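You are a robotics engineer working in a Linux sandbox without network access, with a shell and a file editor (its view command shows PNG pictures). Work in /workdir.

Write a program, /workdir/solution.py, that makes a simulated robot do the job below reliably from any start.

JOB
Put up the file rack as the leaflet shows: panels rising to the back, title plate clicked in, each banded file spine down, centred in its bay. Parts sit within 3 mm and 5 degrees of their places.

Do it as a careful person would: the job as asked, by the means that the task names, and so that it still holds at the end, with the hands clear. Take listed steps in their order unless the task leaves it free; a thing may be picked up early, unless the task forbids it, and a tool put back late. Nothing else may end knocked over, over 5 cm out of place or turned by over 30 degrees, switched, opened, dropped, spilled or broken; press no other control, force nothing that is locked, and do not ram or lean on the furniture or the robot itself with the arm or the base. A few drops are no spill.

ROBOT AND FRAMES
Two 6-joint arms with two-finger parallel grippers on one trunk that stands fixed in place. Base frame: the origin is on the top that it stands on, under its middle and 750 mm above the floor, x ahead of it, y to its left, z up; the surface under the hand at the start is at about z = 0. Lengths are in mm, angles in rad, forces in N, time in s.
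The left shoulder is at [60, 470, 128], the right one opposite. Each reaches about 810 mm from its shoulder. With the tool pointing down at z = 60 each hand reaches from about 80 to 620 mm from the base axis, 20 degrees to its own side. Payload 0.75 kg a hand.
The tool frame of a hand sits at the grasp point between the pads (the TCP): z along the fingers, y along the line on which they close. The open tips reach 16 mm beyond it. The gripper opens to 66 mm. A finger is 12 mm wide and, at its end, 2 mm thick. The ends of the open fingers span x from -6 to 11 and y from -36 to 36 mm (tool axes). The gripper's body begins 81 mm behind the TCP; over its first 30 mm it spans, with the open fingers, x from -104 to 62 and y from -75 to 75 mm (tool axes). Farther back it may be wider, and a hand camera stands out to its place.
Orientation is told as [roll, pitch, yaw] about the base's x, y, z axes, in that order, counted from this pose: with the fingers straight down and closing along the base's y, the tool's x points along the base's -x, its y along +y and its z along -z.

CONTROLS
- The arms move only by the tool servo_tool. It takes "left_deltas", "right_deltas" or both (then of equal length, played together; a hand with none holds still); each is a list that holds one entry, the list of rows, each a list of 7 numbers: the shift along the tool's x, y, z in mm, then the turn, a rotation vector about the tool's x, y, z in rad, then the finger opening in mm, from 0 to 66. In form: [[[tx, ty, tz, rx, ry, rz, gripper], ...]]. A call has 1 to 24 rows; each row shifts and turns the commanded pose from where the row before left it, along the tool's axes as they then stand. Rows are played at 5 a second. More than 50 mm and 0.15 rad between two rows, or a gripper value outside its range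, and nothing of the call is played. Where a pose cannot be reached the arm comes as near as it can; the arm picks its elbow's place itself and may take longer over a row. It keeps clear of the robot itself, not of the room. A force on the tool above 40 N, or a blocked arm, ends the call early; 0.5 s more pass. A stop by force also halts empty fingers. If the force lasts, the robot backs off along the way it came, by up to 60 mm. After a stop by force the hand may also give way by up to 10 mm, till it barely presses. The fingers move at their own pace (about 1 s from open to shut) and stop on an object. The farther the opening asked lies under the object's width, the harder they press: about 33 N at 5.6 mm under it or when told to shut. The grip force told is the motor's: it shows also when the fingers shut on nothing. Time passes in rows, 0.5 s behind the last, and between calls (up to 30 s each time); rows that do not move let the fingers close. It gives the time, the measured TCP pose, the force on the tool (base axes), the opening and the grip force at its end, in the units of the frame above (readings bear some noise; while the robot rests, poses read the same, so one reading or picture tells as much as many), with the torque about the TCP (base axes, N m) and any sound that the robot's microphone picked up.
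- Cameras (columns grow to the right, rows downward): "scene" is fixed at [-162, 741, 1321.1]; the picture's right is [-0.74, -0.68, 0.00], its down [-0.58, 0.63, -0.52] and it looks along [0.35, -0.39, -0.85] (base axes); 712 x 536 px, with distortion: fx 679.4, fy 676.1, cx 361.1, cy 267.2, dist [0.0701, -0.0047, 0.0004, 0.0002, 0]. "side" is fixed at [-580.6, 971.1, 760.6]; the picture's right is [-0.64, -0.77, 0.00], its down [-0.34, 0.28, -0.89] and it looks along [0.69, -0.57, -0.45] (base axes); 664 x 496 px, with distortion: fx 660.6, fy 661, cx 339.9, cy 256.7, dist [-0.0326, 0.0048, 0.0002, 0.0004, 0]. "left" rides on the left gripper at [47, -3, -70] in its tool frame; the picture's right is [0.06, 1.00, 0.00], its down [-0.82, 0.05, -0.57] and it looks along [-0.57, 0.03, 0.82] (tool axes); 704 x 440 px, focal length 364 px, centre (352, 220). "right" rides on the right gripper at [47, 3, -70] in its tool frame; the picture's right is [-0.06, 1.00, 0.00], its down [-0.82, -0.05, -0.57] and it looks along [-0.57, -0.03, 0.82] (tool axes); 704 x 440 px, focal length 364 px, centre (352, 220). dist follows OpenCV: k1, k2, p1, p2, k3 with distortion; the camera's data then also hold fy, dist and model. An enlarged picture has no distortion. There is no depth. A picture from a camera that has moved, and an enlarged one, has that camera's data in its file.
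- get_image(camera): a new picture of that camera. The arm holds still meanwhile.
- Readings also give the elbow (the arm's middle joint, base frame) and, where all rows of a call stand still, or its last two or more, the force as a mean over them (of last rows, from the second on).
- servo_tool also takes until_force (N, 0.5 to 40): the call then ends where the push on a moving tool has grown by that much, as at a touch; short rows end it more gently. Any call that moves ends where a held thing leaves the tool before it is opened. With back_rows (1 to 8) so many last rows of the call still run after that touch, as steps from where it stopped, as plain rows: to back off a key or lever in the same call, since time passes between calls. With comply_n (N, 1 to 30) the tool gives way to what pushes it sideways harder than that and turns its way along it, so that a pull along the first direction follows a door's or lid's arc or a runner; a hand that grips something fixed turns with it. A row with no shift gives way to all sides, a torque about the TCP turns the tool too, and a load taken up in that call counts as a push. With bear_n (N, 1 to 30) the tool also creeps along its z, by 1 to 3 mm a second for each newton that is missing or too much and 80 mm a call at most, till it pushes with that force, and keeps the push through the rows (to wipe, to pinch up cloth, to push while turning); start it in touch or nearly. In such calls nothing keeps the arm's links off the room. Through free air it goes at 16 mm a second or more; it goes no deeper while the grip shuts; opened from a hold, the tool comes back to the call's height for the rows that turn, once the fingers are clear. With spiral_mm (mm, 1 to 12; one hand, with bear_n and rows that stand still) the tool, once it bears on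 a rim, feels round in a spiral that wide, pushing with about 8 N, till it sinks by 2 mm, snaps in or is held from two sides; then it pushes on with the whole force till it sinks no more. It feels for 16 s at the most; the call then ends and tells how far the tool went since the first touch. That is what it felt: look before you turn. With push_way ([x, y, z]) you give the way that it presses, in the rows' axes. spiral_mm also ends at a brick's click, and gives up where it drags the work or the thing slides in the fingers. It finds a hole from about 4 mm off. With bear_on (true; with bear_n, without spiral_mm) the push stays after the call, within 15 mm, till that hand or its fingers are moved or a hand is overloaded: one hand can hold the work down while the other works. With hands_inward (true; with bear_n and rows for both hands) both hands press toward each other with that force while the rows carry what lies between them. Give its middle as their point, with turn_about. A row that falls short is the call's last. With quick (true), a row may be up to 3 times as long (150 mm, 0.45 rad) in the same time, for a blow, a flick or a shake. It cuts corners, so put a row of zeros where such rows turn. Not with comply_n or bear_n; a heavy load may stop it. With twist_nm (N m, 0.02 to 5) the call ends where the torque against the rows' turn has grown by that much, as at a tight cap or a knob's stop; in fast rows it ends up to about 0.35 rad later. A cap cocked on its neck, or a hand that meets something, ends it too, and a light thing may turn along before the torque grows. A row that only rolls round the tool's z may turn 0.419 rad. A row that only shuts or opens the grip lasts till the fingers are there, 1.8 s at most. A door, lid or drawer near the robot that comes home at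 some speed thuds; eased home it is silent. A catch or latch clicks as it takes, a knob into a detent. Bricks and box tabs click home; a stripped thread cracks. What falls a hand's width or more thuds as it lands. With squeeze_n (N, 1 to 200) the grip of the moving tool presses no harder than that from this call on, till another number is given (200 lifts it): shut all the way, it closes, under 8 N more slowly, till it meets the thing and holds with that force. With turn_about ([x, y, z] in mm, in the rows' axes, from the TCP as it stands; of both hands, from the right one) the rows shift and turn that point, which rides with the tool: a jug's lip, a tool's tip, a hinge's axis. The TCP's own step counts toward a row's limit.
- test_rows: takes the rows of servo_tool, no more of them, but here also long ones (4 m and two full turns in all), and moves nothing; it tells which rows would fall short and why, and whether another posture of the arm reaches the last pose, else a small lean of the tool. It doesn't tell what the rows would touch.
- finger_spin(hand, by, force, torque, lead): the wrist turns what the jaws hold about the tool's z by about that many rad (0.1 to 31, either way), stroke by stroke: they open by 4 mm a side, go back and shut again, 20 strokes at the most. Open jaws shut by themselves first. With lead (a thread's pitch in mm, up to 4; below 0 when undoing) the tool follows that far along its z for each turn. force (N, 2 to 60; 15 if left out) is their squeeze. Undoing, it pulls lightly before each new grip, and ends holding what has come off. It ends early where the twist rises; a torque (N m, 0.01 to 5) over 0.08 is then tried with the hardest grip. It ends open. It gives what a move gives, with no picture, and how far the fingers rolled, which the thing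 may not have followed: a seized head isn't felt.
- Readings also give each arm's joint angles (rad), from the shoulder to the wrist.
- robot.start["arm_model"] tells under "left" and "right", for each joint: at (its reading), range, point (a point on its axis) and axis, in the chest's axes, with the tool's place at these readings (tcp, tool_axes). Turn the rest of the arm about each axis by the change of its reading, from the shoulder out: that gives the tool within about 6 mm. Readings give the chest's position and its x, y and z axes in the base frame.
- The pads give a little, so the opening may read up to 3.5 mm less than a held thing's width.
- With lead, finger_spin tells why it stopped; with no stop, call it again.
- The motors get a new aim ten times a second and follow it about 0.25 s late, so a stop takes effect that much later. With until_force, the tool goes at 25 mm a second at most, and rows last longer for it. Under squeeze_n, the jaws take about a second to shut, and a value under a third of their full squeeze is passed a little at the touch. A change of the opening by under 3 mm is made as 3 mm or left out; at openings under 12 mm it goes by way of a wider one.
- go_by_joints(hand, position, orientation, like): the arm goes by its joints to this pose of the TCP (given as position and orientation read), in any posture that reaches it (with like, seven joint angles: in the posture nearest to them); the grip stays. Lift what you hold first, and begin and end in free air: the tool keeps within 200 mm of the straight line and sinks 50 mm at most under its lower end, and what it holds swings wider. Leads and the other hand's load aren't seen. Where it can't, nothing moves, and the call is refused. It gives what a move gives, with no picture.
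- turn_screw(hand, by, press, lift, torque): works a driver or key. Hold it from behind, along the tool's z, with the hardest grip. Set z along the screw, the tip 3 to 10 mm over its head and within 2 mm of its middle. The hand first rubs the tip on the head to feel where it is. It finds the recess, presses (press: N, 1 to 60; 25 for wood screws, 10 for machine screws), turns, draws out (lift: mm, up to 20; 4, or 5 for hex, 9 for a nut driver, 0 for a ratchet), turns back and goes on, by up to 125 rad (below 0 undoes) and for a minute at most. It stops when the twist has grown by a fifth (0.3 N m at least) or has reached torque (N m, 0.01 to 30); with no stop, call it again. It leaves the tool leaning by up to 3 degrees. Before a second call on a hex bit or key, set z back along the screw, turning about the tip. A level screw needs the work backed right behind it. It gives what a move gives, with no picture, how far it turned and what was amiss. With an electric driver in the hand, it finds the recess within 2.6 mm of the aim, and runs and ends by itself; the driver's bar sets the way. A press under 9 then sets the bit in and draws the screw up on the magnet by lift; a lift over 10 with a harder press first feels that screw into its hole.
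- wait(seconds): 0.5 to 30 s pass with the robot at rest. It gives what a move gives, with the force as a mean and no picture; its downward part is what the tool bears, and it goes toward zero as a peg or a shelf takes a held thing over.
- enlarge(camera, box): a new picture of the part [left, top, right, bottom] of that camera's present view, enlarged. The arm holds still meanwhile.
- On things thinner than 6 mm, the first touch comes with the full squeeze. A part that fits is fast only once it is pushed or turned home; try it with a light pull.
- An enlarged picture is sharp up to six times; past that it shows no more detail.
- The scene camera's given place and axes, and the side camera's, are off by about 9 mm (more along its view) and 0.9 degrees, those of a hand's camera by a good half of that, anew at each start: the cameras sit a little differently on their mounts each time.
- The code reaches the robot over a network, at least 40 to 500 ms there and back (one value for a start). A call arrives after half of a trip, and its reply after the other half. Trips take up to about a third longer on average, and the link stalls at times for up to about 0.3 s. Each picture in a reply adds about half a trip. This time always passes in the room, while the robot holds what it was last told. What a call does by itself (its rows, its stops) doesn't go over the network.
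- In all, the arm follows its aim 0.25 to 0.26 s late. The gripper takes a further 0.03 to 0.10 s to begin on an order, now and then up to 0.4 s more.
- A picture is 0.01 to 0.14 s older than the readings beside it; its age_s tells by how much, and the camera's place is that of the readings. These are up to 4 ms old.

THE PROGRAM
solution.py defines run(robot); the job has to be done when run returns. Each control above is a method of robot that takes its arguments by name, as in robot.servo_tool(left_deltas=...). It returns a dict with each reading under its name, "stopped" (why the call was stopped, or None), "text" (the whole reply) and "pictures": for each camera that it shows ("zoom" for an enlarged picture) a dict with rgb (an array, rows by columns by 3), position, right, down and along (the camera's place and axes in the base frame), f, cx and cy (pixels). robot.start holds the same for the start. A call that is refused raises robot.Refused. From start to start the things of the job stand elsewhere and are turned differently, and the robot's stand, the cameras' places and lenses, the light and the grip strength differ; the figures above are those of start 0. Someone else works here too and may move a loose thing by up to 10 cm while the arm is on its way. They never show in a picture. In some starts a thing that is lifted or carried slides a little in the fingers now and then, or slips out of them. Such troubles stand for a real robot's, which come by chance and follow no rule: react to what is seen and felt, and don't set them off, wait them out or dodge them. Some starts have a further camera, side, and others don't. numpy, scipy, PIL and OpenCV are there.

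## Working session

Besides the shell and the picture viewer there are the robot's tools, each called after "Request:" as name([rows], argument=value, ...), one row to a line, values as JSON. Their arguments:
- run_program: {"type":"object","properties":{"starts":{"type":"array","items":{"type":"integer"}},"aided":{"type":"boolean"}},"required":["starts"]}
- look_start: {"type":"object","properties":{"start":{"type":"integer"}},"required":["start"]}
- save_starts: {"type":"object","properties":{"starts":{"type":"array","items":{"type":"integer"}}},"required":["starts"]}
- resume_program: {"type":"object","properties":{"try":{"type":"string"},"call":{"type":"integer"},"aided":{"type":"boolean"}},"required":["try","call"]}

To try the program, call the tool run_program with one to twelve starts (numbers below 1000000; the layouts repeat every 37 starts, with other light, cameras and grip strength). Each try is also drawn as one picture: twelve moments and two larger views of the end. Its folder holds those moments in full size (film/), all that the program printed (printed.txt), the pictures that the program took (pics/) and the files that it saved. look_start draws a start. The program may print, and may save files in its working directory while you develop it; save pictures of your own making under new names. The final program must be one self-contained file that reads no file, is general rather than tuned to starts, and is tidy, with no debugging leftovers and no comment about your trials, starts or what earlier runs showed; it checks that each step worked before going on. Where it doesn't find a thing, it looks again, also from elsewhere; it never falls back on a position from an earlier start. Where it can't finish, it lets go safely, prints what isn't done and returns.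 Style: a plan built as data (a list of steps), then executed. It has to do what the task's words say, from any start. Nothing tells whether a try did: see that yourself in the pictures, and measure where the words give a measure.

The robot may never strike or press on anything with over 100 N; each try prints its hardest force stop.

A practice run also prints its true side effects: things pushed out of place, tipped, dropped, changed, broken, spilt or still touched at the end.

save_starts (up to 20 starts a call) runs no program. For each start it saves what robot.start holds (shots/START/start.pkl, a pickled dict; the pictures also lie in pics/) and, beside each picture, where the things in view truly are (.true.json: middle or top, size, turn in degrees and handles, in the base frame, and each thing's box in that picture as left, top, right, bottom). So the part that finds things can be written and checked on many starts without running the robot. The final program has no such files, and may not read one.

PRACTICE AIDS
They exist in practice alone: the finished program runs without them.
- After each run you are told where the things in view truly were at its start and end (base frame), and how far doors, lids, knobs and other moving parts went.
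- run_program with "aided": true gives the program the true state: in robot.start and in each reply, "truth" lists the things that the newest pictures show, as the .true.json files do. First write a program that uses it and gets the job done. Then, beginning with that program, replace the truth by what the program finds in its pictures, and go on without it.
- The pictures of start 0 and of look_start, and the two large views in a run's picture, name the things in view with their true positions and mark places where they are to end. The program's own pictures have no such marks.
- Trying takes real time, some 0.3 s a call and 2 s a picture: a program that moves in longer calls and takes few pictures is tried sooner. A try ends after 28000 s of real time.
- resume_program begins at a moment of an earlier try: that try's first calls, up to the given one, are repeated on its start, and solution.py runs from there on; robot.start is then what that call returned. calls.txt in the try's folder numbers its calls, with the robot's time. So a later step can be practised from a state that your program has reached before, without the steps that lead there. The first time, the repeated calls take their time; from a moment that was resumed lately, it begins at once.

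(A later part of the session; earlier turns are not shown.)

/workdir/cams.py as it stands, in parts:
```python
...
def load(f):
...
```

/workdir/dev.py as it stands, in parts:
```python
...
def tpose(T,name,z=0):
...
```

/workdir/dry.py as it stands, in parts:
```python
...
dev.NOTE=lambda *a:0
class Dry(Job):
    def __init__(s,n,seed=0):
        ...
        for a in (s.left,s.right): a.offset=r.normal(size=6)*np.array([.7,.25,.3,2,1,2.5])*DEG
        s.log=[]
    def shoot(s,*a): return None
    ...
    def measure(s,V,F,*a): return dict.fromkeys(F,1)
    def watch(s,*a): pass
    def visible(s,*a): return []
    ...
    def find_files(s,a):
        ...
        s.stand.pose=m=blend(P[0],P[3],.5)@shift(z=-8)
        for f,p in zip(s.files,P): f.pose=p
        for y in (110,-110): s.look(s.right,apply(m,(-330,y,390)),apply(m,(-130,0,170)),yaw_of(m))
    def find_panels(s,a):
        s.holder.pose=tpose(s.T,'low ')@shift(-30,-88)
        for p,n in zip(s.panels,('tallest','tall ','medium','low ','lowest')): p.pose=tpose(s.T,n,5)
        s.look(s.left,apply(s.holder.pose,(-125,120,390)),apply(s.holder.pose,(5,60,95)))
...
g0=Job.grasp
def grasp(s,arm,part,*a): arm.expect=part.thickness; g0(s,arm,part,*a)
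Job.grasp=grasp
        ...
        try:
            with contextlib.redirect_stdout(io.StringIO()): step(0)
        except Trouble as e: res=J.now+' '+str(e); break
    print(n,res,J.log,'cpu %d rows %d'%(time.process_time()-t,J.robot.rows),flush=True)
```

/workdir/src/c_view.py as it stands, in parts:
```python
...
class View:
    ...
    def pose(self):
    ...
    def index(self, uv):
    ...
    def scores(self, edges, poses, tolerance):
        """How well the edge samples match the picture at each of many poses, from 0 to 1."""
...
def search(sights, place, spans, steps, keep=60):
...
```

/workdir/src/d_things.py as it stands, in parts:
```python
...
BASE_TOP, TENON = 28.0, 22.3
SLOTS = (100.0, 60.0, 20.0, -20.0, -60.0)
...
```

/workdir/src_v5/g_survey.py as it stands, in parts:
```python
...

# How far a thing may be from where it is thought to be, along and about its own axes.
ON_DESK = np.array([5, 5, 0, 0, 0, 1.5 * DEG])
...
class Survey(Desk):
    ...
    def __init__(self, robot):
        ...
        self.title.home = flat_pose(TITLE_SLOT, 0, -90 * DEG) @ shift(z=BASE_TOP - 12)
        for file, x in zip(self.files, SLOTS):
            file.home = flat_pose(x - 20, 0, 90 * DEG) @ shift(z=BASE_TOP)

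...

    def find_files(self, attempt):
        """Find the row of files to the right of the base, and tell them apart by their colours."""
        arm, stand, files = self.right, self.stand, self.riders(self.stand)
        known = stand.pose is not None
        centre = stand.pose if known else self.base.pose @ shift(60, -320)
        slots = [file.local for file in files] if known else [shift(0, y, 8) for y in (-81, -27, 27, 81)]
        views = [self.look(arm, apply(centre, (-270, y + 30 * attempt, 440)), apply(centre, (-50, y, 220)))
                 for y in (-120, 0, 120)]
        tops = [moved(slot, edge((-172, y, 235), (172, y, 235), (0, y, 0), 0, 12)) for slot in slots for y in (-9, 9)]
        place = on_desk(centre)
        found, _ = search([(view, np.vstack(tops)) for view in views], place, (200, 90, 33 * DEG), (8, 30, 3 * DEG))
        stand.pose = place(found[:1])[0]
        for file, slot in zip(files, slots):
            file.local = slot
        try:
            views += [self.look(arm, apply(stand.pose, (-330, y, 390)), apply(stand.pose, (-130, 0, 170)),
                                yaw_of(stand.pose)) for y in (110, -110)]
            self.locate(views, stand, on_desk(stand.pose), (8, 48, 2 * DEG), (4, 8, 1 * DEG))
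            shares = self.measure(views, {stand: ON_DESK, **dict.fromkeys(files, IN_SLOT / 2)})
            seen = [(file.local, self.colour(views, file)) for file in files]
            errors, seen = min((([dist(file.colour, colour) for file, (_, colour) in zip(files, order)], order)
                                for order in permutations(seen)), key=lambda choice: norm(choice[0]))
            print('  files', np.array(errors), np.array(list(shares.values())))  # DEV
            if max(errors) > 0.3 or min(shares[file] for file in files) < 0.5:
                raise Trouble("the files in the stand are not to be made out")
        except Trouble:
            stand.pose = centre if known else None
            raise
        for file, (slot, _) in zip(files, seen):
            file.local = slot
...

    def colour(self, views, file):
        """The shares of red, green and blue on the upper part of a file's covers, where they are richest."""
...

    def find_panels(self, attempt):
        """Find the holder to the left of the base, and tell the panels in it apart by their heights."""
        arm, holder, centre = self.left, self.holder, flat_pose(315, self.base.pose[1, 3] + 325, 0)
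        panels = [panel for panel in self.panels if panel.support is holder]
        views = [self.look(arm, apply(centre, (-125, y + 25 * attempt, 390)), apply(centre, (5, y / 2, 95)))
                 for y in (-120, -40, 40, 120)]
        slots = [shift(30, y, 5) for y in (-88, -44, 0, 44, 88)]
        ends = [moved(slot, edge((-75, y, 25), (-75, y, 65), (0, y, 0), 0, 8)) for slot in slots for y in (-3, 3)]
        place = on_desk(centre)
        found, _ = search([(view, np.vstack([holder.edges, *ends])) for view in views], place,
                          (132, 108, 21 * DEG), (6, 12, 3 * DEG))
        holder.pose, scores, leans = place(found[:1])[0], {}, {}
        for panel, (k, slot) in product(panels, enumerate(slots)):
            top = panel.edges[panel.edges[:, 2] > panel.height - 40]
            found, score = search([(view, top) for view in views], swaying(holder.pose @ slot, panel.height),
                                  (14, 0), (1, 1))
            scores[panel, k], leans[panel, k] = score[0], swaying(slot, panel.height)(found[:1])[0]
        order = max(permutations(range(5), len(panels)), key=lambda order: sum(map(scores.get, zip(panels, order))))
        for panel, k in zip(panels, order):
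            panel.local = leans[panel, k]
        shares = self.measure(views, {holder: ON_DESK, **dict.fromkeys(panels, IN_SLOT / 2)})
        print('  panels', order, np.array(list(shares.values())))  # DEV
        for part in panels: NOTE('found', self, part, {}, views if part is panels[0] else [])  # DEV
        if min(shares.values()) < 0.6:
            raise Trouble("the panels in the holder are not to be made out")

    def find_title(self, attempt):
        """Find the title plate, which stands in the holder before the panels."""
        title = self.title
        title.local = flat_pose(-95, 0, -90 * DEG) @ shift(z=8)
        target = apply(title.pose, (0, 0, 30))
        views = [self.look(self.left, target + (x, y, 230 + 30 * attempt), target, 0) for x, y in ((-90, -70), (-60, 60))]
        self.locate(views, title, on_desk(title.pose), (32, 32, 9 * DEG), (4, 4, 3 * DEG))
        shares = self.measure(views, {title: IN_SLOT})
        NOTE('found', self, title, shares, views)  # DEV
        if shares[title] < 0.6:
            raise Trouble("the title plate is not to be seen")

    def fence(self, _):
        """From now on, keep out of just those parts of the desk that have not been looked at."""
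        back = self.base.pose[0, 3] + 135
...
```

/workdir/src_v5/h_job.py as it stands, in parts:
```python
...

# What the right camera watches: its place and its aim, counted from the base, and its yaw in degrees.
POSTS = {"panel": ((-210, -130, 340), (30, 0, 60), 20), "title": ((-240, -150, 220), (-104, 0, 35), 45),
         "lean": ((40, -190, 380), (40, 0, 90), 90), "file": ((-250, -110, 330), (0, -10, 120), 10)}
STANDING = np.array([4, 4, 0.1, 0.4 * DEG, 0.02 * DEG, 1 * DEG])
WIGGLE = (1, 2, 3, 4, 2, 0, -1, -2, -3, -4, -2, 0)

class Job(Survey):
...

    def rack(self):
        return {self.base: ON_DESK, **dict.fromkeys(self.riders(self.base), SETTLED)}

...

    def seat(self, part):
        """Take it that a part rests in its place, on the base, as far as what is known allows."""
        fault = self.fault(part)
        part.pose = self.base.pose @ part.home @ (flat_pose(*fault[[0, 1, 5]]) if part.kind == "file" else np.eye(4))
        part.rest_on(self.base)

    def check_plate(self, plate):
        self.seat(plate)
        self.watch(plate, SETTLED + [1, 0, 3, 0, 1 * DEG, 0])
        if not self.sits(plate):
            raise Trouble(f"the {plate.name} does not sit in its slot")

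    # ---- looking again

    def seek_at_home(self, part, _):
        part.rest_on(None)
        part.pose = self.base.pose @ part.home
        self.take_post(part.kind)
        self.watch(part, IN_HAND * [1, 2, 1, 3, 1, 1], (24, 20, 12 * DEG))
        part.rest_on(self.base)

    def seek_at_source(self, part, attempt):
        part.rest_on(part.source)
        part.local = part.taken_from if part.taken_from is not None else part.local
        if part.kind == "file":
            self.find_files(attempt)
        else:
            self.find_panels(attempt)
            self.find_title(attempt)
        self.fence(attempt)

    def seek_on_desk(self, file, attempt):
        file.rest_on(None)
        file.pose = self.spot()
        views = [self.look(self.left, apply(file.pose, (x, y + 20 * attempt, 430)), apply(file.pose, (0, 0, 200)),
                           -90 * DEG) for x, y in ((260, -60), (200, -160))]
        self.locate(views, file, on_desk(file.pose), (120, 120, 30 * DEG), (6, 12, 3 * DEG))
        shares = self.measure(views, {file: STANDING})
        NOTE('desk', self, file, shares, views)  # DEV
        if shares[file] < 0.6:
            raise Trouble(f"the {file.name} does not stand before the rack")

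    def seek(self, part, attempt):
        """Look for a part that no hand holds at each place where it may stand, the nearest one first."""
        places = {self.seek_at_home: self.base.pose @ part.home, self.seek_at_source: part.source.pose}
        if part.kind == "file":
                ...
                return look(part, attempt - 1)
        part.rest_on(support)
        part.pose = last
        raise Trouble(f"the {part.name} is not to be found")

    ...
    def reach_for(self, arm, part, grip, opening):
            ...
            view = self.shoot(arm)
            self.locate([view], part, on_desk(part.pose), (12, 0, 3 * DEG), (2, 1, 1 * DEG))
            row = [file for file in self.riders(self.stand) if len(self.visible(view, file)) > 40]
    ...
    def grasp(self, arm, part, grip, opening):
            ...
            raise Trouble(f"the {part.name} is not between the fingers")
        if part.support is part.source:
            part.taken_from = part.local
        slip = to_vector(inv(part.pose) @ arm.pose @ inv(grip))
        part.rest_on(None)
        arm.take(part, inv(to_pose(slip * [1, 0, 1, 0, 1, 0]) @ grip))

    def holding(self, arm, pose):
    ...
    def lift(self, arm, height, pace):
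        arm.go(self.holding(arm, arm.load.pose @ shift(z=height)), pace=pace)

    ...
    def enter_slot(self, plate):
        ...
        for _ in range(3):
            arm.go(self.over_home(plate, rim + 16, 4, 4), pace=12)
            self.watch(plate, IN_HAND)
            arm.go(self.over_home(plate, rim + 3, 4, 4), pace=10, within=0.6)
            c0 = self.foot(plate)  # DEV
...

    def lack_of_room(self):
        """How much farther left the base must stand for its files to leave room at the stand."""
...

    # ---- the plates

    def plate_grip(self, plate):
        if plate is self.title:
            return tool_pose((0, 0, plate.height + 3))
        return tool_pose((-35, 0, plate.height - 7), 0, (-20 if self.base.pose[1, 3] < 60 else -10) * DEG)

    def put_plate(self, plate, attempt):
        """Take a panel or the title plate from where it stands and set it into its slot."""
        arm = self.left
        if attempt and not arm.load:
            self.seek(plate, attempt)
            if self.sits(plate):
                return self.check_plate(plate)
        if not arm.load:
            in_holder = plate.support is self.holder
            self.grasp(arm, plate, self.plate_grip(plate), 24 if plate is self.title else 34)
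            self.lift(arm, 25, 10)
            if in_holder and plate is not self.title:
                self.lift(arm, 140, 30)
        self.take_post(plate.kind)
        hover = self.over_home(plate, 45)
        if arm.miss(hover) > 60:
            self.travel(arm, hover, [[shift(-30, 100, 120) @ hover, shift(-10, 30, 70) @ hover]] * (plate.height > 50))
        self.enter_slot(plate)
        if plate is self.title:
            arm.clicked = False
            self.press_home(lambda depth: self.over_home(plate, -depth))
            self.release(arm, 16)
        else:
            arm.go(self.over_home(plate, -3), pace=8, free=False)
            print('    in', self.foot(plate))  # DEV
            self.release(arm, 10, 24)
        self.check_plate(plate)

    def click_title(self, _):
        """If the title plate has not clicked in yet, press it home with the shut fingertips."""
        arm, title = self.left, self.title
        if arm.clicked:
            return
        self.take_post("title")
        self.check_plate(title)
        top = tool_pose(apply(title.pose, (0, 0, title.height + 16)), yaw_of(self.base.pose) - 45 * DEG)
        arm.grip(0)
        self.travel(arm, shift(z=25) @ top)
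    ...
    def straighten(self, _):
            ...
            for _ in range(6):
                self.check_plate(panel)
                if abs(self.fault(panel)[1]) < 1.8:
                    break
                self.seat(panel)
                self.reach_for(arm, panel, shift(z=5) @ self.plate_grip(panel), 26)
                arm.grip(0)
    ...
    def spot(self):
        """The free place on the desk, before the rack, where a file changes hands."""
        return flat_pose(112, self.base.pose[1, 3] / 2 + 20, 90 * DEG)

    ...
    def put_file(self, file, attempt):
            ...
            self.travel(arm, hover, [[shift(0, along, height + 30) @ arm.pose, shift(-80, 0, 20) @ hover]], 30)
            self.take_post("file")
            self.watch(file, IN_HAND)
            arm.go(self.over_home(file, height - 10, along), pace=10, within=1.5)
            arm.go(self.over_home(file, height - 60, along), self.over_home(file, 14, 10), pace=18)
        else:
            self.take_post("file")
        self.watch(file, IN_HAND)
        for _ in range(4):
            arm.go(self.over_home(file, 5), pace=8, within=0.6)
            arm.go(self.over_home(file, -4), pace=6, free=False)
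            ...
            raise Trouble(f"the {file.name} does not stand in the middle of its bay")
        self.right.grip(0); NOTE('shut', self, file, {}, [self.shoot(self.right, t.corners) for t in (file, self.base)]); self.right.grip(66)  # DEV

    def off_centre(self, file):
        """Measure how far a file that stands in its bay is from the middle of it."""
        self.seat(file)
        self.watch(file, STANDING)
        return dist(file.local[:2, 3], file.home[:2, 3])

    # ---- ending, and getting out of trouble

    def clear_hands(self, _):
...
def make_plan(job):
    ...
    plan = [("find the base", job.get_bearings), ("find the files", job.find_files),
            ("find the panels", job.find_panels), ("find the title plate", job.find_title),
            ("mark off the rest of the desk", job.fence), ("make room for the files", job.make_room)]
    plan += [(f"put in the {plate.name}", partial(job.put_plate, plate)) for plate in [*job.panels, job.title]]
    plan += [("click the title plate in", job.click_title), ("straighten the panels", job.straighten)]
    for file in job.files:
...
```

```bash
cd /workdir && cat > ed.py <<'E'
def sub(f,a,b,n=1):
    s=open('/workdir/src/'+f).read(); assert s.count(a)>=1,(f,a); assert n==0 or s.count(a)==n,(f,a,s.count(a)); open('/workdir/src/'+f,'w').write(s.replace(a,b))
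def cut(f,a,b,new):
    s=open('/workdir/src/'+f).read(); i=s.index(a); j=s.index(b,i) if b else len(s); open('/workdir/src/'+f,'w').write(s[:i]+new+s[j:])
E
python3 - <<'E'
from ed import *
g='g_survey.py'
sub(g,'''# How far a thing may be from''','''# For a part in the holder or the stand: the camera's place (on either side) and aim, counted from
# the middle of the part's top, and how far the part may have strayed (see `astray`).
GLANCES = {"panel": ((-155, 80, 230), (-20, 0, -40), (40, 12, 16, 0, 16 * DEG)),
           "title": ((-75, 65, 230), (0, 0, 0), (20, 8, 12, 12, 8 * DEG)),
           "file": ((-330, 110, 150), (-130, 0, -70), (64, 0, 12, 8, 0))}

# How far a thing may be from''')
sub(g,'''        for file, x in zip(self.files, SLOTS):
            file.home''','''        self.title.local = flat_pose(-95, 0, -90 * DEG) @ shift(z=8)
        for file, x in zip(self.files, SLOTS):
            file.home''')
cut(g,'    def find_files(','    def colour(','''    def find_files(self, attempt):
        """Find the row of files to the right of the base, and tell them apart by their colours."""
        arm, stand, files, centre = self.right, self.stand, self.files, self.base.pose @ shift(60, -320)
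        stand.pose, slots = None, [shift(0, y, 8) for y in (-81, -27, 27, 81)]
        views = [self.look(arm, apply(centre, (-270, y + 30 * attempt, 440)), apply(centre, (-50, y, 220)))
                 for y in (-120, 0, 120)]
        tops = [moved(slot, edge((-172, y, 235), (172, y, 235), (0, y, 0), 0, 12)) for slot in slots for y in (-9, 9)]
        place = on_desk(centre)
        found, _ = search([(view, np.vstack(tops)) for view in views], place, (200, 90, 33 * DEG), (8, 30, 3 * DEG))
        row = place(found[:1])[0]
        views += [self.look(arm, apply(row, (-330, y, 390)), apply(row, (-130, 0, 170)), yaw_of(row))
                  for y in (110, -110)]
        stand.pose = row
        for file, slot in zip(files, slots):
            file.local = slot
        self.locate(views, stand, on_desk(row), (8, 48, 2 * DEG), (4, 8, 1 * DEG))
        shares = self.measure(views, {stand: ON_DESK, **dict.fromkeys(files, IN_SLOT / 2)})
        seen = [(file.local, self.colour(views, file)) for file in files]
        errors, seen = min((([dist(file.colour, colour) for file, (_, colour) in zip(files, order)], order)
                            for order in permutations(seen)), key=lambda choice: norm(choice[0]))
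        print('  files', np.array(errors), np.array(list(shares.values())))  # DEV
        if max(errors) > 0.3 or min(shares[file] for file in files) < 0.5:
            stand.pose = None
            raise Trouble("the files in the stand are not to be made out")
        for file, (slot, _) in zip(files, seen):
            file.local = slot
        for file in files: NOTE('found', self, file, {}, views if file is files[0] else [])  # DEV

''')
cut(g,'    def find_panels(','    def fence(','''    def find_panels(self, attempt):
        """Find the holder to the left of the base, and tell the panels in it apart by their heights."""
        arm, holder, panels = self.left, self.holder, self.panels
        holder.pose, centre = None, flat_pose(315, self.base.pose[1, 3] + 325, 0)
        views = [self.look(arm, apply(centre, (-125, y + 25 * attempt, 390)), apply(centre, (5, y / 2, 95)))
                 for y in (-120, -40, 40, 120)]
        slots = [shift(30, y, 5) for y in (-88, -44, 0, 44, 88)]
        ends = [moved(slot, edge((-75, y, 25), (-75, y, 65), (0, y, 0), 0, 8)) for slot in slots for y in (-3, 3)]
        place = on_desk(centre)
        found, _ = search([(view, np.vstack([holder.edges, *ends])) for view in views], place,
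                          (132, 108, 21 * DEG), (6, 12, 3 * DEG))
        holder.pose, scores, poses = place(found[:1])[0], {}, {}
        for panel, (k, slot) in product(panels, enumerate(slots)):
            top, place = panel.edges[panel.edges[:, 2] > panel.height - 40], astray(holder.pose @ slot, panel.height)
            found, score = search([(view, top) for view in views], place, (0, 0, 14, 0, 0), np.ones(5))
            scores[panel, k], poses[panel, k] = score[0], place(found[:1])[0]
        order = max(permutations(range(5)), key=lambda order: sum(map(scores.get, zip(panels, order))))
        for panel, k in zip(panels, order):
            panel.pose = poses[panel, k]
        shares = self.measure(views, {holder: ON_DESK, **dict.fromkeys(panels, IN_SLOT / 2)})
        print('  panels', order, np.array(list(shares.values())))  # DEV
        for part in panels: NOTE('found', self, part, {}, views if part is panels[0] else [])  # DEV
        if min(shares.values()) < 0.6:
            raise Trouble("the panels in the holder are not to be made out")

    def find_part(self, part, attempt):
        """Find one part near its place in the holder or the stand, looking from either side."""
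        arm, yaw = self.right if part.kind == "file" else self.left, yaw_of(part.source.pose)
        (x, y, z), aim, spans = GLANCES[part.kind]
        top, before = shift(*apply(part.pose, (0, 0, part.height))) @ turn("z", yaw), part.pose
        views = [self.look(arm, apply(top, (x, side * (y - 10 * attempt), z + 25 * attempt)), apply(top, aim), yaw)
                 for side in (-1, 1)]
        self.follow_up(views, part, spans)
        shares = self.measure(views, {part: IN_SLOT})
        NOTE('found', self, part, shares, views)  # DEV
        if shares[part] < 0.75 - 0.03 * attempt:
            part.pose = before
            raise Trouble(f"the {part.name} is not to be seen in the {part.source.name}")

''')
h='h_job.py'
cut(h,'# What the right camera','STANDING =','''# Where the right camera watches from: its place and its aim, counted from the base, its yaw in
# degrees, and the opening of the fingers that leaves the most to be seen.
POSTS = {"panel": ((-210, -130, 340), (30, 0, 60), 20, 66), "title": ((-240, -150, 220), (-104, 0, 35), 45, 66),
         "lean": ((40, -190, 380), (40, 0, 90), 90, 66), "file": ((-250, -110, 330), (-45, -10, 105), 10, 0)}
''')
cut(h,'    def rack(self):','    # ---- looking again','''    def seat(self, part):
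        """Take it that a part rests in its place on the base, as nearly where it was seen as it can."""
        fault = self.fault(part)
        lean = shift(z=10) @ turn("x", LEAN * np.clip(np.round(fault[3] / LEAN), -1, 1)) @ shift(z=-10)
        foot = (inv(self.base.pose @ part.home) @ part.pose)[:2, 3]
        part.support = self.base
        part.local = part.home @ (flat_pose(*foot, fault[5]) if part.kind == "file" else lean)

    def measure_rack(self, views, freedoms):
        """Measure the base with all that has been put on it, and these further things."""
        riders = [part for part in self.riders(self.base) if part not in freedoms]
        settled = [part.local for part in riders]
        shares = self.measure(views, {self.base: ON_DESK, **dict.fromkeys(riders, SETTLED), **freedoms})
        for part, local in zip(riders, settled):
            part.local = local
        return shares

    def take_post(self, kind):
        """Bring the right camera to where it sees a part go in, and see where the base stands now."""
        eye, target, yaw, opening = POSTS[kind]
        for _ in range(3):
            self.turn_to(self.right, apply(self.base.pose, eye), apply(self.base.pose, target), yaw * DEG)
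            if self.right.opening != opening:
                self.right.grip(opening)
            view, before = self.shoot(self.right), self.base.pose
            shares = self.measure_rack([view], {})
            NOTE('post', self, self.base, shares, [view] if shares[self.base] < 0.75 else [])  # DEV
            if shares[self.base] > 0.75:
                return
            self.locate([view], self.base, on_desk(before), (112, 112, 32 * DEG), (8, 8, 4 * DEG))
            shares = self.measure_rack([view], {})
            NOTE('POST', self, self.base, shares, [view])  # DEV
            if shares[self.base] < 0.5:
                self.base.pose, eye = before, np.add(eye, (-20, 40, 50))
            elif way_length(before, self.base.pose) < 15:
                return
        raise Trouble("the base is not to be seen")

    def watch(self, part, spans, freedom):
        """Measure a part that is at or over its place against the base. Gives how far off it was thought to be."""
        views, before = [self.shoot(self.right, thing.corners) for thing in (part, self.base)], part.pose
        self.follow_up(views, part, spans)
        shares = self.measure_rack(views, {part: freedom})
        NOTE('watch', self, part, shares, views)  # DEV
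        if shares[part] < 0.75 or shares[self.base] < 0.5:
            part.pose = before
            raise Trouble(f"the {part.name} or the base is not where it should be")
        return way_length(before, part.pose)

    def watch_load(self):
        """Measure how the left hand's load sits in the fingers, where it may have slid."""
        arm, part = self.left, self.left.load
        arm.take(part, centred(arm.in_hand))
        try:
            return self.watch(part, (24, 24, 0, 0, 16 * DEG), IN_HAND)
        finally:
            arm.in_hand = inv(arm.pose) @ part.pose

    def check_plate(self, plate):
        plate.support, plate.local = self.base, plate.home
        self.watch(plate, (0, 0, 8 * (plate.height > 120), 0, 0), SETTLED + [1, 0, 3, 0, 1 * DEG, 0])
        if not self.sits(plate):
            raise Trouble(f"the {plate.name} does not sit in its slot")
        self.seat(plate)

''')
sub(h,'WIGGLE =','LEAN = 2.6 * DEG\nWIGGLE =')
cut(h,'    def seek_at_home(','    def seek_on_desk(','''    def seek_at_home(self, part, _):
        part.support = part.local = None
        self.take_post(part.kind)
        part.pose = self.base.pose @ part.home @ shift(z=0 if part.kind == "file" else 8)
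        self.watch(part, (32, 0, 12, 8, 0) if part.kind == "file" else (16, 12, 12, 0, 12 * DEG), IN_HAND)
        part.rest_on(self.base)

    def seek_at_source(self, part, attempt):
        part.support, part.local = part.source, part.local if part.taken_from is None else part.taken_from
        self.find_part(part, attempt)

''')
sub(h,'''        part.rest_on(support)
        part.pose = last
''','''        part.support = support
        part.pose = last
''')
sub(h,'''        slip = to_vector(inv(part.pose) @ arm.pose @ inv(grip))
        part.rest_on(None)
        arm.take(part, inv(to_pose(slip * [1, 0, 1, 0, 1, 0]) @ grip))
''','''        part.rest_on(None)
        arm.take(part, centred(inv(arm.pose) @ part.pose))
''')
sub(h,'''        if part.support is part.source:
            part.taken_from = part.local''','''        if part.taken_from is None:
            part.taken_from = part.local''')
sub(h,'arm.go(self.holding(arm, arm.load.pose @ shift(z=height)), pace=pace)','arm.go(shift(z=height) @ arm.pose, pace=pace)')
sub(h,'self.locate([view], part, on_desk(part.pose), (12, 0, 3 * DEG), (2, 1, 1 * DEG))','self.locate([view], part, on_desk(part.pose), (12, 0, 3 * DEG), (2, 2, 1 * DEG))')
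sub(h,'''            arm.go(self.over_home(plate, rim + 16, 4, 4), pace=12)
            self.watch(plate, IN_HAND)
''','''            for height in (28, 16, 16):
                arm.go(self.over_home(plate, rim + height, 4, 4), pace=12)
                if self.watch_load() < 8:
                    break
''')
cut(h,'    def lack_of_room(','    # ---- the plates','''    def base_goal(self):
        """Where the base is to stand: as it was found, or as far left of that as its files need at the stand."""
        ends = apply(inv(self.stand.pose) @ self.first_place, [(x, -180, 0) for x in (-50, 90)])
        return shift(y=np.clip(132 - ends[:, 1].min(), 0, 42)) @ self.first_place

    def base_grip(self, way):
        """A free arm that reaches the bar between the base's middle slots all the way, and its grip."""
        for pitch, (arm, side) in product((0, -20, -35), ((self.left, 1), (self.right, -1))):
            grip = tool_pose((0, 20 * side, BASE_TOP + 9), -90 * DEG * side, pitch * DEG)
            if not arm.load and all(arm.reaches(shift(*part * way, 35) @ self.base.pose @ grip, 0.15)
                                    for part in (0, 1)):
                return arm, grip
        return None, None

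    def make_room(self, attempt):
        """Slide the base to where it is to stand, if it is not there and can still be held by its middle."""
        if attempt:
            self.take_post("panel")
        way = (self.base_goal() - self.base.pose)[:2, 3]
        arm, grip = self.base_grip(way)
        if (way[1] < 8 + 5 * attempt and norm(way) < 25) or len(self.riders(self.base)) > 1 or not arm:
            return
        self.rest(self.other(arm))
        arm.grip(38)
        self.travel(arm, shift(z=35) @ self.base.pose @ grip)
        view = self.shoot(arm)
        shares = self.measure_rack([view], {})
        NOTE('room', self, self.base, shares, [view])  # DEV
        if shares[self.base] < 0.7:
            self.rest(arm)
            raise Trouble("the base is not where it was")
        goal = self.base.pose @ grip
        arm.go(shift(z=11) @ goal, pace=10, within=0.7)
        arm.go(shift(z=-2) @ goal, pace=6, free=False)
        print('    room', way, (arm.pose - goal)[:3, 3])  # DEV
        if (arm.pose - goal)[2, 3] > 3:
            arm.feel([shift(x, 0, -2) @ goal for x in WIGGLE])
        arm.grip(0)
        start, held = arm.pose, 28 < arm.gap < 36
        if held:
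            arm.go(shift(*way) @ start, pace=10, free=False)
            arm.go(shift(*2 * way - (arm.pose - start)[:2, 3]) @ start, pace=10, free=False)
            print('    room', arm.gap, (arm.pose - start)[:3, 3])  # DEV
            self.base.pose = shift(*(arm.pose - start)[:2, 3]) @ self.base.pose
            arm.go(arm.pose, free=False)
        self.release(arm, 38)
        self.rest(arm)
        self.take_post("panel")
        if not held or dist(self.base_goal()[:2, 3], self.base.pose[:2, 3]) > 15:
            raise Trouble("the base has not come along")

''')
cut(h,'    def plate_grip(','    def click_title(','''    def plate_grip(self, plate):
        """The grip nearest to the middle of a plate's top with which the left arm reaches well to its place."""
        if plate is self.title:
            return tool_pose((0, 0, plate.height + 3))
        grips = [tool_pose((x, 0, plate.height - 7), 0, pitch * DEG) for x, pitch in PANEL_GRIPS]
        over = self.base.pose @ plate.home @ shift(20, 0, 60)
        return next((grip for grip in grips if self.left.reaches(over @ grip, 0.25)), grips[-1])

    def put_plate(self, plate, attempt):
        """Take a panel or the title plate from where it stands and set it into its slot."""
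        arm = self.left
        if attempt and not arm.load:
            self.seek(plate, attempt)
            if self.sits(plate):
                return self.check_plate(plate)
        if not arm.load:
            in_holder = plate.support is self.holder
            self.grasp(arm, plate, self.plate_grip(plate), 24 if plate is self.title else 34)
            self.lift(arm, 25, 10)
            if in_holder and plate is not self.title:
                self.lift(arm, 140, 30)
        self.take_post(plate.kind)
        self.make_room(0)
        hover = self.over_home(plate, 55)
        if arm.miss(hover) > 60:
            self.travel(arm, hover, [[shift(-30, 100, 110) @ hover, shift(-10, 30, 60) @ hover]] * (plate.height > 50))
        self.enter_slot(plate)
        if plate is self.title:
            arm.clicked = False
            self.press_home(lambda depth: self.over_home(plate, -depth))
            self.release(arm, 16)
        else:
            arm.go(self.over_home(plate, -3), pace=8, free=False)
            print('    in', self.foot(plate))  # DEV
            self.release(arm, 10, 24)
        self.check_plate(plate)

''')
sub(h,'LEAN = 2.6','PANEL_GRIPS = ((0, -10), (0, -20), (-20, -20), (-35, -20), (-35, -30))\nLEAN = 2.6')
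sub(h,'''        self.check_plate(title)
        if not arm.clicked and self.fault(title)[2] > 1.2:
''','''        if self.check_plate(title)[2] > 1.2 and not arm.clicked:
''')
sub(h,'''            raise Trouble(f"the {plate.name} does not sit in its slot")
        self.seat(plate)
''','''            raise Trouble(f"the {plate.name} does not sit in its slot")
        fault = self.fault(plate)
        self.seat(plate)
        return fault
''')
sub(h,'''    def check_plate(self, plate):
''','''    def check_plate(self, plate):
        """See that a plate sits in its slot. Gives what is left of its fault."""
''')
sub(h,'''                self.check_plate(panel)
                if abs(self.fault(panel)[1]) < 1.8:
                    break
                self.seat(panel)
''','''                if abs(self.check_plate(panel)[1]) < 1.8:
                    break
                panel.local = panel.home
''')
sub(h,'''        return flat_pose(112, self.base.pose[1, 3] / 2 + 20, 90 * DEG)''','''        x = np.clip(self.base.corners[:, 0].min() - 45, 80, 112)
        return flat_pose(x, self.base.pose[1, 3] / 2 + 20, 90 * DEG)''')
cut(h,'''            self.take_post("file")
            self.watch(file, IN_HAND)
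            arm.go(self.over_home(file, height - 10''','''        for _ in range(4):
            arm.go(self.over_home(file, 5)''','''            self.take_post("file")
            arm.go(self.over_home(file, height - 10, along), pace=10, within=1.5)
            arm.go(self.over_home(file, height - 60, along), self.over_home(file, 40, 20), pace=18)
        else:
            self.take_post("file")
        if self.watch_load() > 8:
            arm.go(self.over_home(file, 20), pace=12)
            self.watch_load()
''')
sub(h,'''        self.right.grip(0); NOTE('shut', self, file, {}, [self.shoot(self.right, t.corners) for t in (file, self.base)]); self.right.grip(66)  # DEV
''','')
cut(h,'    def off_centre(','    # ---- ending','''    def off_centre(self, file):
        """Measure how far a file that stands in its bay is from the middle of it."""
        self.seat(file)
        self.watch(file, (8, 0, 0, 4, 0), STANDING)
        self.seat(file)
        return dist(file.local[:2, 3], file.home[:2, 3])

''')
sub(h,'''            ("find the panels", job.find_panels), ("find the title plate", job.find_title),
            ("mark off the rest of the desk", job.fence), ("make room for the files", job.make_room)]
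    plan += [(f"put in the {plate.name}", partial(job.put_plate, plate)) for plate in [*job.panels, job.title]]
''','''            ("find the panels", job.find_panels), ("find the title plate", partial(job.find_part, job.title)),
            ("mark off the rest of the desk", job.fence)]
    for plate in [*job.panels, job.title]:
        plan += [("make room for the files", job.make_room)] * (plate in job.panels[:2])
        plan += [(f"put in the {plate.name}", partial(job.put_plate, plate))]
''')
E
sed -n '/def put_file/,/def off_centre/p' src/h_job.py
```

```text
    def put_file(self, file, attempt):
        """With the left hand, take a file from the desk and stand it in the middle of its bay."""
        arm = self.left
        if attempt and not arm.load:
            self.seek(file, attempt)
        if not arm.load:
            opening = 27 if file.support is self.base else 60
            self.grasp(arm, file, tool_pose((0, 0, file.height - 6), np.pi, -35 * DEG), opening)
            self.lift(arm, 20, 10)
        height = max(panel.height for panel in self.panels if abs(panel.home[0, 3] - file.home[0, 3]) < 30)
        if abs(self.fault(file)[1]) > 12 or self.fault(file)[2] > height - 30:
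            along = min(range(0, 300, 20), key=lambda along: not arm.reaches(self.over_home(file, height, along), 0.1))
            hover = self.over_home(file, height, along)
            self.travel(arm, hover, [[shift(0, along, height + 30) @ arm.pose, shift(-80, 0, 20) @ hover]], 30)
            self.take_post("file")
            arm.go(self.over_home(file, height - 10, along), pace=10, within=1.5)
            arm.go(self.over_home(file, height - 60, along), self.over_home(file, 40, 20), pace=18)
        else:
            self.take_post("file")
        if self.watch_load() > 8:
            arm.go(self.over_home(file, 20), pace=12)
            self.watch_load()
        for _ in range(4):
            arm.go(self.over_home(file, 5), pace=8, within=0.6)
            arm.go(self.over_home(file, -4), pace=6, free=False)
            print('    down', fv(self.fault(file)))  # DEV
            if self.off_centre(file) < 1.1:
                break
        self.release(arm, 27)
        if self.off_centre(file) > 1.8 + 0.4 * attempt:
            raise Trouble(f"the {file.name} does not stand in the middle of its bay")

    def off_centre(self, file):
```

```bash
cd /workdir && python3 - <<'E'
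from ed import *
g='g_survey.py'; h='h_job.py'
sub(g,'self.title.local = flat_pose(-95','self.title.local = self.title.stored = flat_pose(-95')
sub(g,'''        for file, (slot, _) in zip(files, seen):
            file.local = slot
''','''        for file, (slot, _) in zip(files, seen):
            file.local = file.stored = slot
''')
sub(g,'''            raise Trouble("the panels in the holder are not to be made out")
''','''            raise Trouble("the panels in the holder are not to be made out")
        for panel in panels:
            panel.stored = panel.local
''')
sub(g,'''        top, before = shift(*apply(part.pose, (0, 0, part.height))) @ turn("z", yaw), part.pose
''','''        part.support, part.local = part.source, part.stored
        top = shift(*apply(part.pose, (0, 0, part.height))) @ turn("z", yaw)
''')
sub(g,'''            part.pose = before
            raise Trouble(f"the {part.name} is not to be seen''','''            raise Trouble(f"the {part.name} is not to be seen''')
cut(h,'    def seek_at_source(','    def seek_on_desk(','')
sub(h,'self.seek_at_source: part.source.pose}','self.find_part: part.source.pose @ part.stored}')
sub(h,'''        if part.taken_from is None:
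            part.taken_from = part.local
''','')
sub(h,'taken_from','stored',0)
sub('d_things.py','taken_from','stored',0)
sub(h,'''        self.take_post(plate.kind)
        self.make_room(0)
''','''        if attempt:
            self.make_room(attempt)
        self.take_post(plate.kind)
''')
sub(h,'''        way = (self.base_goal() - self.base.pose)[:2, 3]
        arm, grip = self.base_grip(way)
        if (way[1] < 8 + 5 * attempt and norm(way) < 25) or len(self.riders(self.base)) > 1 or not arm:
            return
''','''        way, slack = (self.base_goal() - self.base.pose)[:2, 3], (8, 12, 20, np.inf)[attempt]
        arm, grip = self.base_grip(way)
        if (way[1] < slack and norm(way) < slack + 15) or len(self.riders(self.base)) > 1 or not arm:
            return
''')
sub(h,'''self.base.pose[:2, 3]) > 15:''','''self.base.pose[:2, 3]) > 12:''')
sub(h,'''        file.rest_on(None)
        file.pose = self.spot()
''','''        file.support, file.local = None, self.spot()
''')
sub(h,'''        if shares[file] < 0.6:
            raise Trouble(f"the {file.name} does not stand before''','''        if shares[file] < 0.7:
            raise Trouble(f"the {file.name} does not stand before''')
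s=open('dry.py').read()
s=s.replace("def watch(s,*a): pass","""def watch(s,part,*a):
        if part is s.left.load and part.kind=='panel' and SLIDE and part not in s.slid:
            s.slid.append(part); a=s.left; g=inv(a.in_hand)[:3,3]; a.in_hand=a.in_hand@shift(*g)@shift(z=-10)@turn('y',SLIDE*DEG)@shift(*-g)
            part.pose=a.pose@a.in_hand; return 20
        return 0
    def take_post(s,k):
        if s.now==WHEN and s.move is not None: s.base.pose=shift(*s.move)@s.base.pose; s.move=None
        Job.take_post(s,k)
    def plate_grip(s,p):
        g=Job.plate_grip(s,p)
        if p.height==170: s.grip=(int(g[0,3]),round(np.degrees(np.arcsin(g[0,2]))))
        return g""")
s=s.replace("s.log=[]","s.log=[]; s.slid=[]; s.move=MOVE")
s=s.replace("class Dry(Job):","SLIDE=float(os.environ.get('SLIDE',0)); MOVE=eval(os.environ.get('MOVE','None')); WHEN='put in the 170 mm panel'\nclass Dry(Job):")
s=s.replace("for f,p in zip(s.files,P): f.pose=p","for f,p in zip(s.files,P): f.pose=p; f.stored=f.local")
s=s.replace("p.pose=tpose(s.T,n,5)","p.pose=tpose(s.T,n,5); p.stored=p.local")
s=s.replace("""        try:
            with contextlib.redirect_stdout(io.StringIO()): step(0)
        except Trouble as e: res=J.now+' '+str(e); break""","""        if os.environ.get('STOP','#') in J.now: break
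        for k in range(3):
            try:
                with contextlib.redirect_stdout(io.StringIO()): step(k)
                break
            except Trouble as e: J.log.append(J.now+' '+str(e))
        else: res='FAIL'; break""")
s=s.replace("print(n,res,J.log,","print(n,res,J.log,getattr(J,'grip',0),")
s=s.replace("def grasp(s,arm,part,*a): arm.expect=part.thickness; g0(s,arm,part,*a)","def grasp(s,arm,part,*a): arm.expect=part.thickness; g0(s,arm,part,*a); arm.expect=32")
open('dry.py','w').write(s)
E
export OMP_NUM_THREADS=1 OPENBLAS_NUM_THREADS=1; (python dry.py 11 20 > o0.txt 2>&1 & SLIDE=9 STOP=click python dry.py 11 20 1 33 ; wait; cat o0.txt) | cut -c1-400
```

```text
11 ok [] (-20, 20) cpu 14 rows 1241
20 ok [] (0, 10) cpu 14 rows 1247
1 ok [] (0, 10) cpu 13 rows 1243
33 ok [] (0, 10) cpu 13 rows 1144
11 ok ['fetch the yellow file:rx3', 'fetch the yellow file:rx3', 'fetch the yellow file:rx0', 'fetch the yellow file:rx2', 'fetch the yellow file:rx3'] (-20, 20) cpu 50 rows 2519
20 ok [] (0, 10) cpu 50 rows 2588
```

```bash
cd /workdir && cat src/[a-x]*.py > solution.py
```

```text
(no output)
```

Request:
run_program(starts=[63,38,55,48], aided=true)

```text
start 63: the program ran to its end; ended at 624 s after 325 calls; force stops 0; side effects: none; picture: runs/025_start63/film.png
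truly, at the start (base frame, mm): slotted rack base middle [320.0, 10.0, 14.0], turned -90.0 degrees; lowest rack panel middle [345.0, 286.0, 50.0], turned -90.0 degrees; low rack panel middle [345.0, 418.0, 60.0], turned -90.0 degrees; medium rack panel middle [345.0, 242.0, 70.0], turned -90.0 degrees; tall rack panel middle [345.0, 374.0, 80.0], turned -90.0 degrees; tallest rack panel middle [345.0, 336.0, 90.0], turned -90.0 degrees; blue banded file middle [348.0, -342.0, 126.0], turned -112.0 degrees; orange banded file middle [388.0, -241.0, 126.0], turned -112.0 degrees; purple banded file middle [328.0, -392.0, 126.0], turned -112.0 degrees; yellow banded file middle [368.0, -291.0, 126.0], turned -112.0 degrees; title plate middle [220.0, 330.0, 25.0], turned -90.0 degrees; panel holder middle [315.0, 330.0, 10.0], turned -90.0 degrees; file rack leaflet middle [556.0, 265.0, 133.0], turned -91.0 degrees; folder stand middle [358.0, -316.0, 25.0], turned -112.0 degrees; document envelope middle [694.0, -34.0, 186.0], turned -88.0 degrees; document envelope middle [718.0, -33.0, 181.0], turned -88.0 degrees
truly, at the end (base frame, mm): slotted rack base middle [316.0, 35.0, 14.0], turned -90.0 degrees; lowest rack panel middle [256.0, 35.0, 53.0], turned 180.0 degrees; low rack panel middle [296.0, 35.0, 63.0], turned 180.0 degrees; medium rack panel middle [336.0, 35.0, 73.0], turned 180.0 degrees; tall rack panel middle [376.0, 35.0, 83.0], turned 180.0 degrees; tallest rack panel middle [416.0, 34.0, 93.0], turned 180.0 degrees; blue banded file middle [348.0, -342.0, 126.0], turned -112.0 degrees; orange banded file middle [388.0, -241.0, 126.0], turned -112.0 degrees; purple banded file middle [328.0, -392.0, 126.0], turned -112.0 degrees; yellow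 banded file middle [400.0, 56.0, 146.0], turned 0.0 degrees; title plate middle [212.0, 35.0, 33.0], turned -90.0 degrees; dusting cloth middle [333.0, -618.0, 83.0], its own corners [[461.0, -602.0, 75.0], [450.0, -587.0, 80.0], [452.0, -584.0, 86.0], [451.0, -610.0, 91.0]], 27% lying open; folder stand middle [358.0, -316.0, 25.0], turned -112.0 degrees; panel holder middle [315.0, 330.0, 10.0], turned -90.0 degrees; black-spined folder middle [416.0, -629.0, 54.0], turned -98.0 degrees; sky-blue folder middle [439.0, -629.0, 68.0], turned -98.0 degrees
truly, parts that move: black-spined folder cover turns from 0 (shut) to 182 (open) degrees: -0 at the start, -0 to -0 on the way, -0 at the end
Could not find the title plate: the title plate is not to be seen in the holder.
Could not put in the yellow file: the yellow file or the base is not where it should be.
Could not put in the yellow file: the yellow file or the base is not where it should be.
Could not put in the yellow file: the yellow file or the base is not where it should be.
Could not put in the yellow file: the yellow file or the base is not where it should be.

start 38: the program ran to its end; ended at 675 s after 324 calls; force stops 0; side effects: none; picture: runs/025_start38/film.png
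truly, at the start (base frame, mm): slotted rack base middle [320.0, 110.0, 14.0], turned -90.0 degrees; lowest rack panel middle [345.0, 386.0, 50.0], turned -90.0 degrees; low rack panel middle [345.0, 518.0, 60.0], turned -90.0 degrees; medium rack panel middle [345.0, 342.0, 70.0], turned -90.0 degrees; tall rack panel middle [345.0, 474.0, 80.0], turned -90.0 degrees; tallest rack panel middle [345.0, 436.0, 90.0], turned -90.0 degrees; blue banded file middle [351.0, -200.0, 126.0], turned -101.0 degrees; orange banded file middle [371.0, -94.0, 126.0], turned -101.0 degrees; purple banded file middle [341.0, -253.0, 126.0], turned -101.0 degrees; yellow banded file middle [361.0, -147.0, 126.0], turned -101.0 degrees; title plate middle [220.0, 430.0, 25.0], turned -90.0 degrees; dusting cloth middle [333.0, -518.0, 83.0], its own corners [[461.0, -501.0, 75.0], [450.0, -487.0, 80.0], [452.0, -484.0, 86.0], [452.0, -510.0, 91.0]], 27% lying open; panel holder middle [315.0, 430.0, 10.0], turned -90.0 degrees; file rack leaflet middle [554.0, 380.0, 133.0], turned -90.0 degrees; black-spined folder cover middle [411.0, -542.0, 63.0], turned to -0.0 degrees (shut 0.0, open 182.0); sky-blue folder cover middle [433.0, -541.0, 71.0], turned to -0.0 degrees (shut 0.0, open 182.0)
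truly, at the end (base frame, mm): slotted rack base middle [318.0, 151.0, 14.0], turned -90.0 degrees; lowest rack panel middle [258.0, 151.0, 53.0], turned 180.0 degrees; low rack panel middle [298.0, 151.0, 63.0], turned 180.0 degrees; medium rack panel middle [338.0, 151.0, 73.0], turned 180.0 degrees; tall rack panel middle [378.0, 150.0, 83.0], turned 180.0 degrees; tallest rack panel middle [418.0, 150.0, 93.0], turned 179.0 degrees; blue banded file middle [351.0, -200.0, 126.0], turned -101.0 degrees; orange banded file middle [371.0, -94.0, 126.0], turned -101.0 degrees; purple banded file middle [341.0, -253.0, 126.0], turned -101.0 degrees; yellow banded file middle [397.0, 168.0, 146.0], turned 0.0 degrees; title plate middle [214.0, 152.0, 33.0], turned -90.0 degrees; dusting cloth middle [333.0, -518.0, 83.0], its own corners [[461.0, -501.0, 75.0], [450.0, -487.0, 80.0], [452.0, -484.0, 86.0], [452.0, -510.0, 91.0]], 27% lying open; panel holder middle [316.0, 430.0, 10.0], turned -90.0 degrees; black-spined folder cover middle [411.0, -542.0, 63.0], turned to -0.0 degrees (shut 0.0, open 182.0); black-spined folder middle [416.0, -529.0, 54.0], turned -98.0 degrees; sky-blue folder cover middle [433.0, -541.0, 71.0], turned to -0.0 degrees (shut 0.0, open 182.0)
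truly, parts that move: black-spined folder cover turns from 0 (shut) to 182 (open) degrees: -0 at the start, -0 to -0 on the way, -0 at the end; sky-blue folder cover turns from 0 (shut) to 182 (open) degrees: -0 at the start, -0 to -0 on the way, -0 at the end; stationery drawer slides from 0 (shut) to 270 (open) mm: 0 at the start, 0 to 0 on the way, 0 at the end
Could not put in the yellow file: the yellow file or the base is not where it should be.
Could not put in the yellow file: the yellow file or the base is not where it should be.
Could not put in the yellow file: the yellow file or the base is not where it should be.
Could not put in the yellow file: the yellow file or the base is not where it should be.

start 55: the program ran to its end; ended at 274 s after 150 calls; force stops 0; side effects: none; picture: runs/025_start55/film.png
truly, at the start (base frame, mm): slotted rack base middle [320.0, 10.0, 14.0], turned -90.0 degrees; lowest rack panel middle [345.0, 286.0, 50.0], turned -90.0 degrees; low rack panel middle [345.0, 418.0, 60.0], turned -90.0 degrees; medium rack panel middle [345.0, 242.0, 70.0], turned -90.0 degrees; tall rack panel middle [345.0, 374.0, 80.0], turned -90.0 degrees; tallest rack panel middle [345.0, 336.0, 90.0], turned -90.0 degrees; blue banded file middle [338.0, -299.0, 126.0], turned -90.0 degrees; orange banded file middle [338.0, -191.0, 126.0], turned -90.0 degrees; purple banded file middle [338.0, -353.0, 126.0], turned -90.0 degrees; yellow banded file middle [338.0, -245.0, 126.0], turned -90.0 degrees; title plate middle [220.0, 330.0, 25.0], turned -90.0 degrees; panel holder middle [315.0, 330.0, 10.0], turned -90.0 degrees; file rack leaflet middle [554.0, 280.0, 133.0], turned -90.0 degrees; folder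 stand middle [338.0, -272.0, 25.0], turned -90.0 degrees; document envelope middle [694.0, -34.0, 186.0], turned -88.0 degrees; document envelope middle [718.0, -33.0, 181.0], turned -88.0 degrees
truly, at the end (base frame, mm): slotted rack base middle [317.0, 37.0, 14.0], turned -90.0 degrees; lowest rack panel middle [345.0, 286.0, 50.0], turned -90.0 degrees; low rack panel middle [345.0, 418.0, 60.0], turned -90.0 degrees; medium rack panel middle [345.0, 242.0, 70.0], turned -90.0 degrees; tall rack panel middle [377.0, 36.0, 83.0], turned 180.0 degrees; tallest rack panel middle [417.0, 36.0, 93.0], turned 180.0 degrees; blue banded file middle [338.0, -299.0, 126.0], turned -90.0 degrees; orange banded file middle [338.0, -191.0, 126.0], turned -90.0 degrees; purple banded file middle [338.0, -353.0, 126.0], turned -90.0 degrees; yellow banded file middle [338.0, -245.0, 126.0], turned -90.0 degrees; title plate middle [220.0, 330.0, 25.0], turned -90.0 degrees; dusting cloth middle [333.0, -618.0, 83.0], its own corners [[461.0, -602.0, 75.0], [450.0, -587.0, 80.0], [452.0, -584.0, 86.0], [451.0, -610.0, 91.0]], 27% lying open; panel holder middle [315.0, 330.0, 10.0], turned -90.0 degrees; folder stand middle [338.0, -272.0, 25.0], turned -90.0 degrees; black-spined folder middle [416.0, -629.0, 54.0], turned -98.0 degrees; sky-blue folder middle [439.0, -629.0, 68.0], turned -98.0 degrees
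truly, parts that move: black-spined folder cover turns from 0 (shut) to 182 (open) degrees: -0 at the start, -0 to -0 on the way, -0 at the end; stationery drawer slides from 0 (shut) to 270 (open) mm: 0 at the start, 0 to 0 on the way, 0 at the end
Could not put in the 150 mm panel: the 150 mm panel or the base is not where it should be.
Could not put in the 150 mm panel: the 150 mm panel or the base is not where it should be.
Could not put in the 150 mm panel: the 150 mm panel or the base is not where it should be.
Could not put in the 150 mm panel: the 150 mm panel or the base is not where it should be.

start 48: the program ran to its end; ended at 1005 s after 501 calls; force stops 0; side effects: none; picture: runs/025_start48/film.png
truly, at the start (base frame, mm): slotted rack base middle [320.0, 10.0, 14.0], turned -90.0 degrees; lowest rack panel middle [345.0, 286.0, 50.0], turned -90.0 degrees; low rack panel middle [345.0, 418.0, 60.0], turned -90.0 degrees; medium rack panel middle [345.0, 242.0, 70.0], turned -90.0 degrees; tall rack panel middle [345.0, 374.0, 80.0], turned -90.0 degrees; tallest rack panel middle [345.0, 336.0, 90.0], turned -90.0 degrees; blue banded file middle [416.0, -311.0, 126.0], turned -71.0 degrees; orange banded file middle [381.0, -209.0, 126.0], turned -71.0 degrees; purple banded file middle [434.0, -362.0, 126.0], turned -71.0 degrees; yellow banded file middle [399.0, -260.0, 126.0], turned -71.0 degrees; title plate middle [220.0, 330.0, 25.0], turned -90.0 degrees; panel holder middle [315.0, 330.0, 10.0], turned -90.0 degrees; folder stand middle [408.0, -286.0, 25.0], turned -71.0 degrees; file rack leaflet middle [558.0, 298.0, 133.0], turned -89.0 degrees; document envelope middle [694.0, -34.0, 186.0], turned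 -88.0 degrees; document envelope middle [718.0, -33.0, 181.0], turned -88.0 degrees
truly, at the end (base frame, mm): slotted rack base middle [317.0, 32.0, 14.0], turned -90.0 degrees; lowest rack panel middle [258.0, 32.0, 53.0], turned 180.0 degrees; low rack panel middle [297.0, 32.0, 63.0], turned 180.0 degrees; medium rack panel middle [337.0, 31.0, 73.0], turned 180.0 degrees; tall rack panel middle [377.0, 31.0, 83.0], turned 180.0 degrees; tallest rack panel middle [417.0, 31.0, 93.0], turned 180.0 degrees; blue banded file middle [278.0, 32.0, 146.0], turned 0.0 degrees; orange banded file middle [316.0, 32.0, 146.0], turned -1.0 degrees; purple banded file middle [358.0, 31.0, 146.0], turned -1.0 degrees; yellow banded file middle [397.0, 30.0, 146.0], turned 0.0 degrees; title plate middle [213.0, 33.0, 33.0], turned -90.0 degrees; dusting cloth middle [333.0, -618.0, 83.0], its own corners [[461.0, -602.0, 75.0], [450.0, -587.0, 80.0], [452.0, -584.0, 86.0], [451.0, -610.0, 91.0]], 27% lying open; panel holder middle [315.0, 330.0, 10.0], turned -90.0 degrees; folder stand middle [408.0, -286.0, 25.0], turned -71.0 degrees; black-spined folder middle [416.0, -629.0, 54.0], turned -98.0 degrees; sky-blue folder middle [439.0, -629.0, 68.0], turned -98.0 degrees
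truly, parts that move: black-spined folder cover turns from 0 (shut) to 182 (open) degrees: -0 at the start, -0 to -0 on the way, -0 at the end; stationery drawer slides from 0 (shut) to 270 (open) mm: 0 at the start, 0 to 0 on the way, 0 at the end; sky-blue folder cover turns from 0 (shut) to 182 (open) degrees: -0 at the start, -0 to -0 on the way, -0 at the end
The rack is put up.
```

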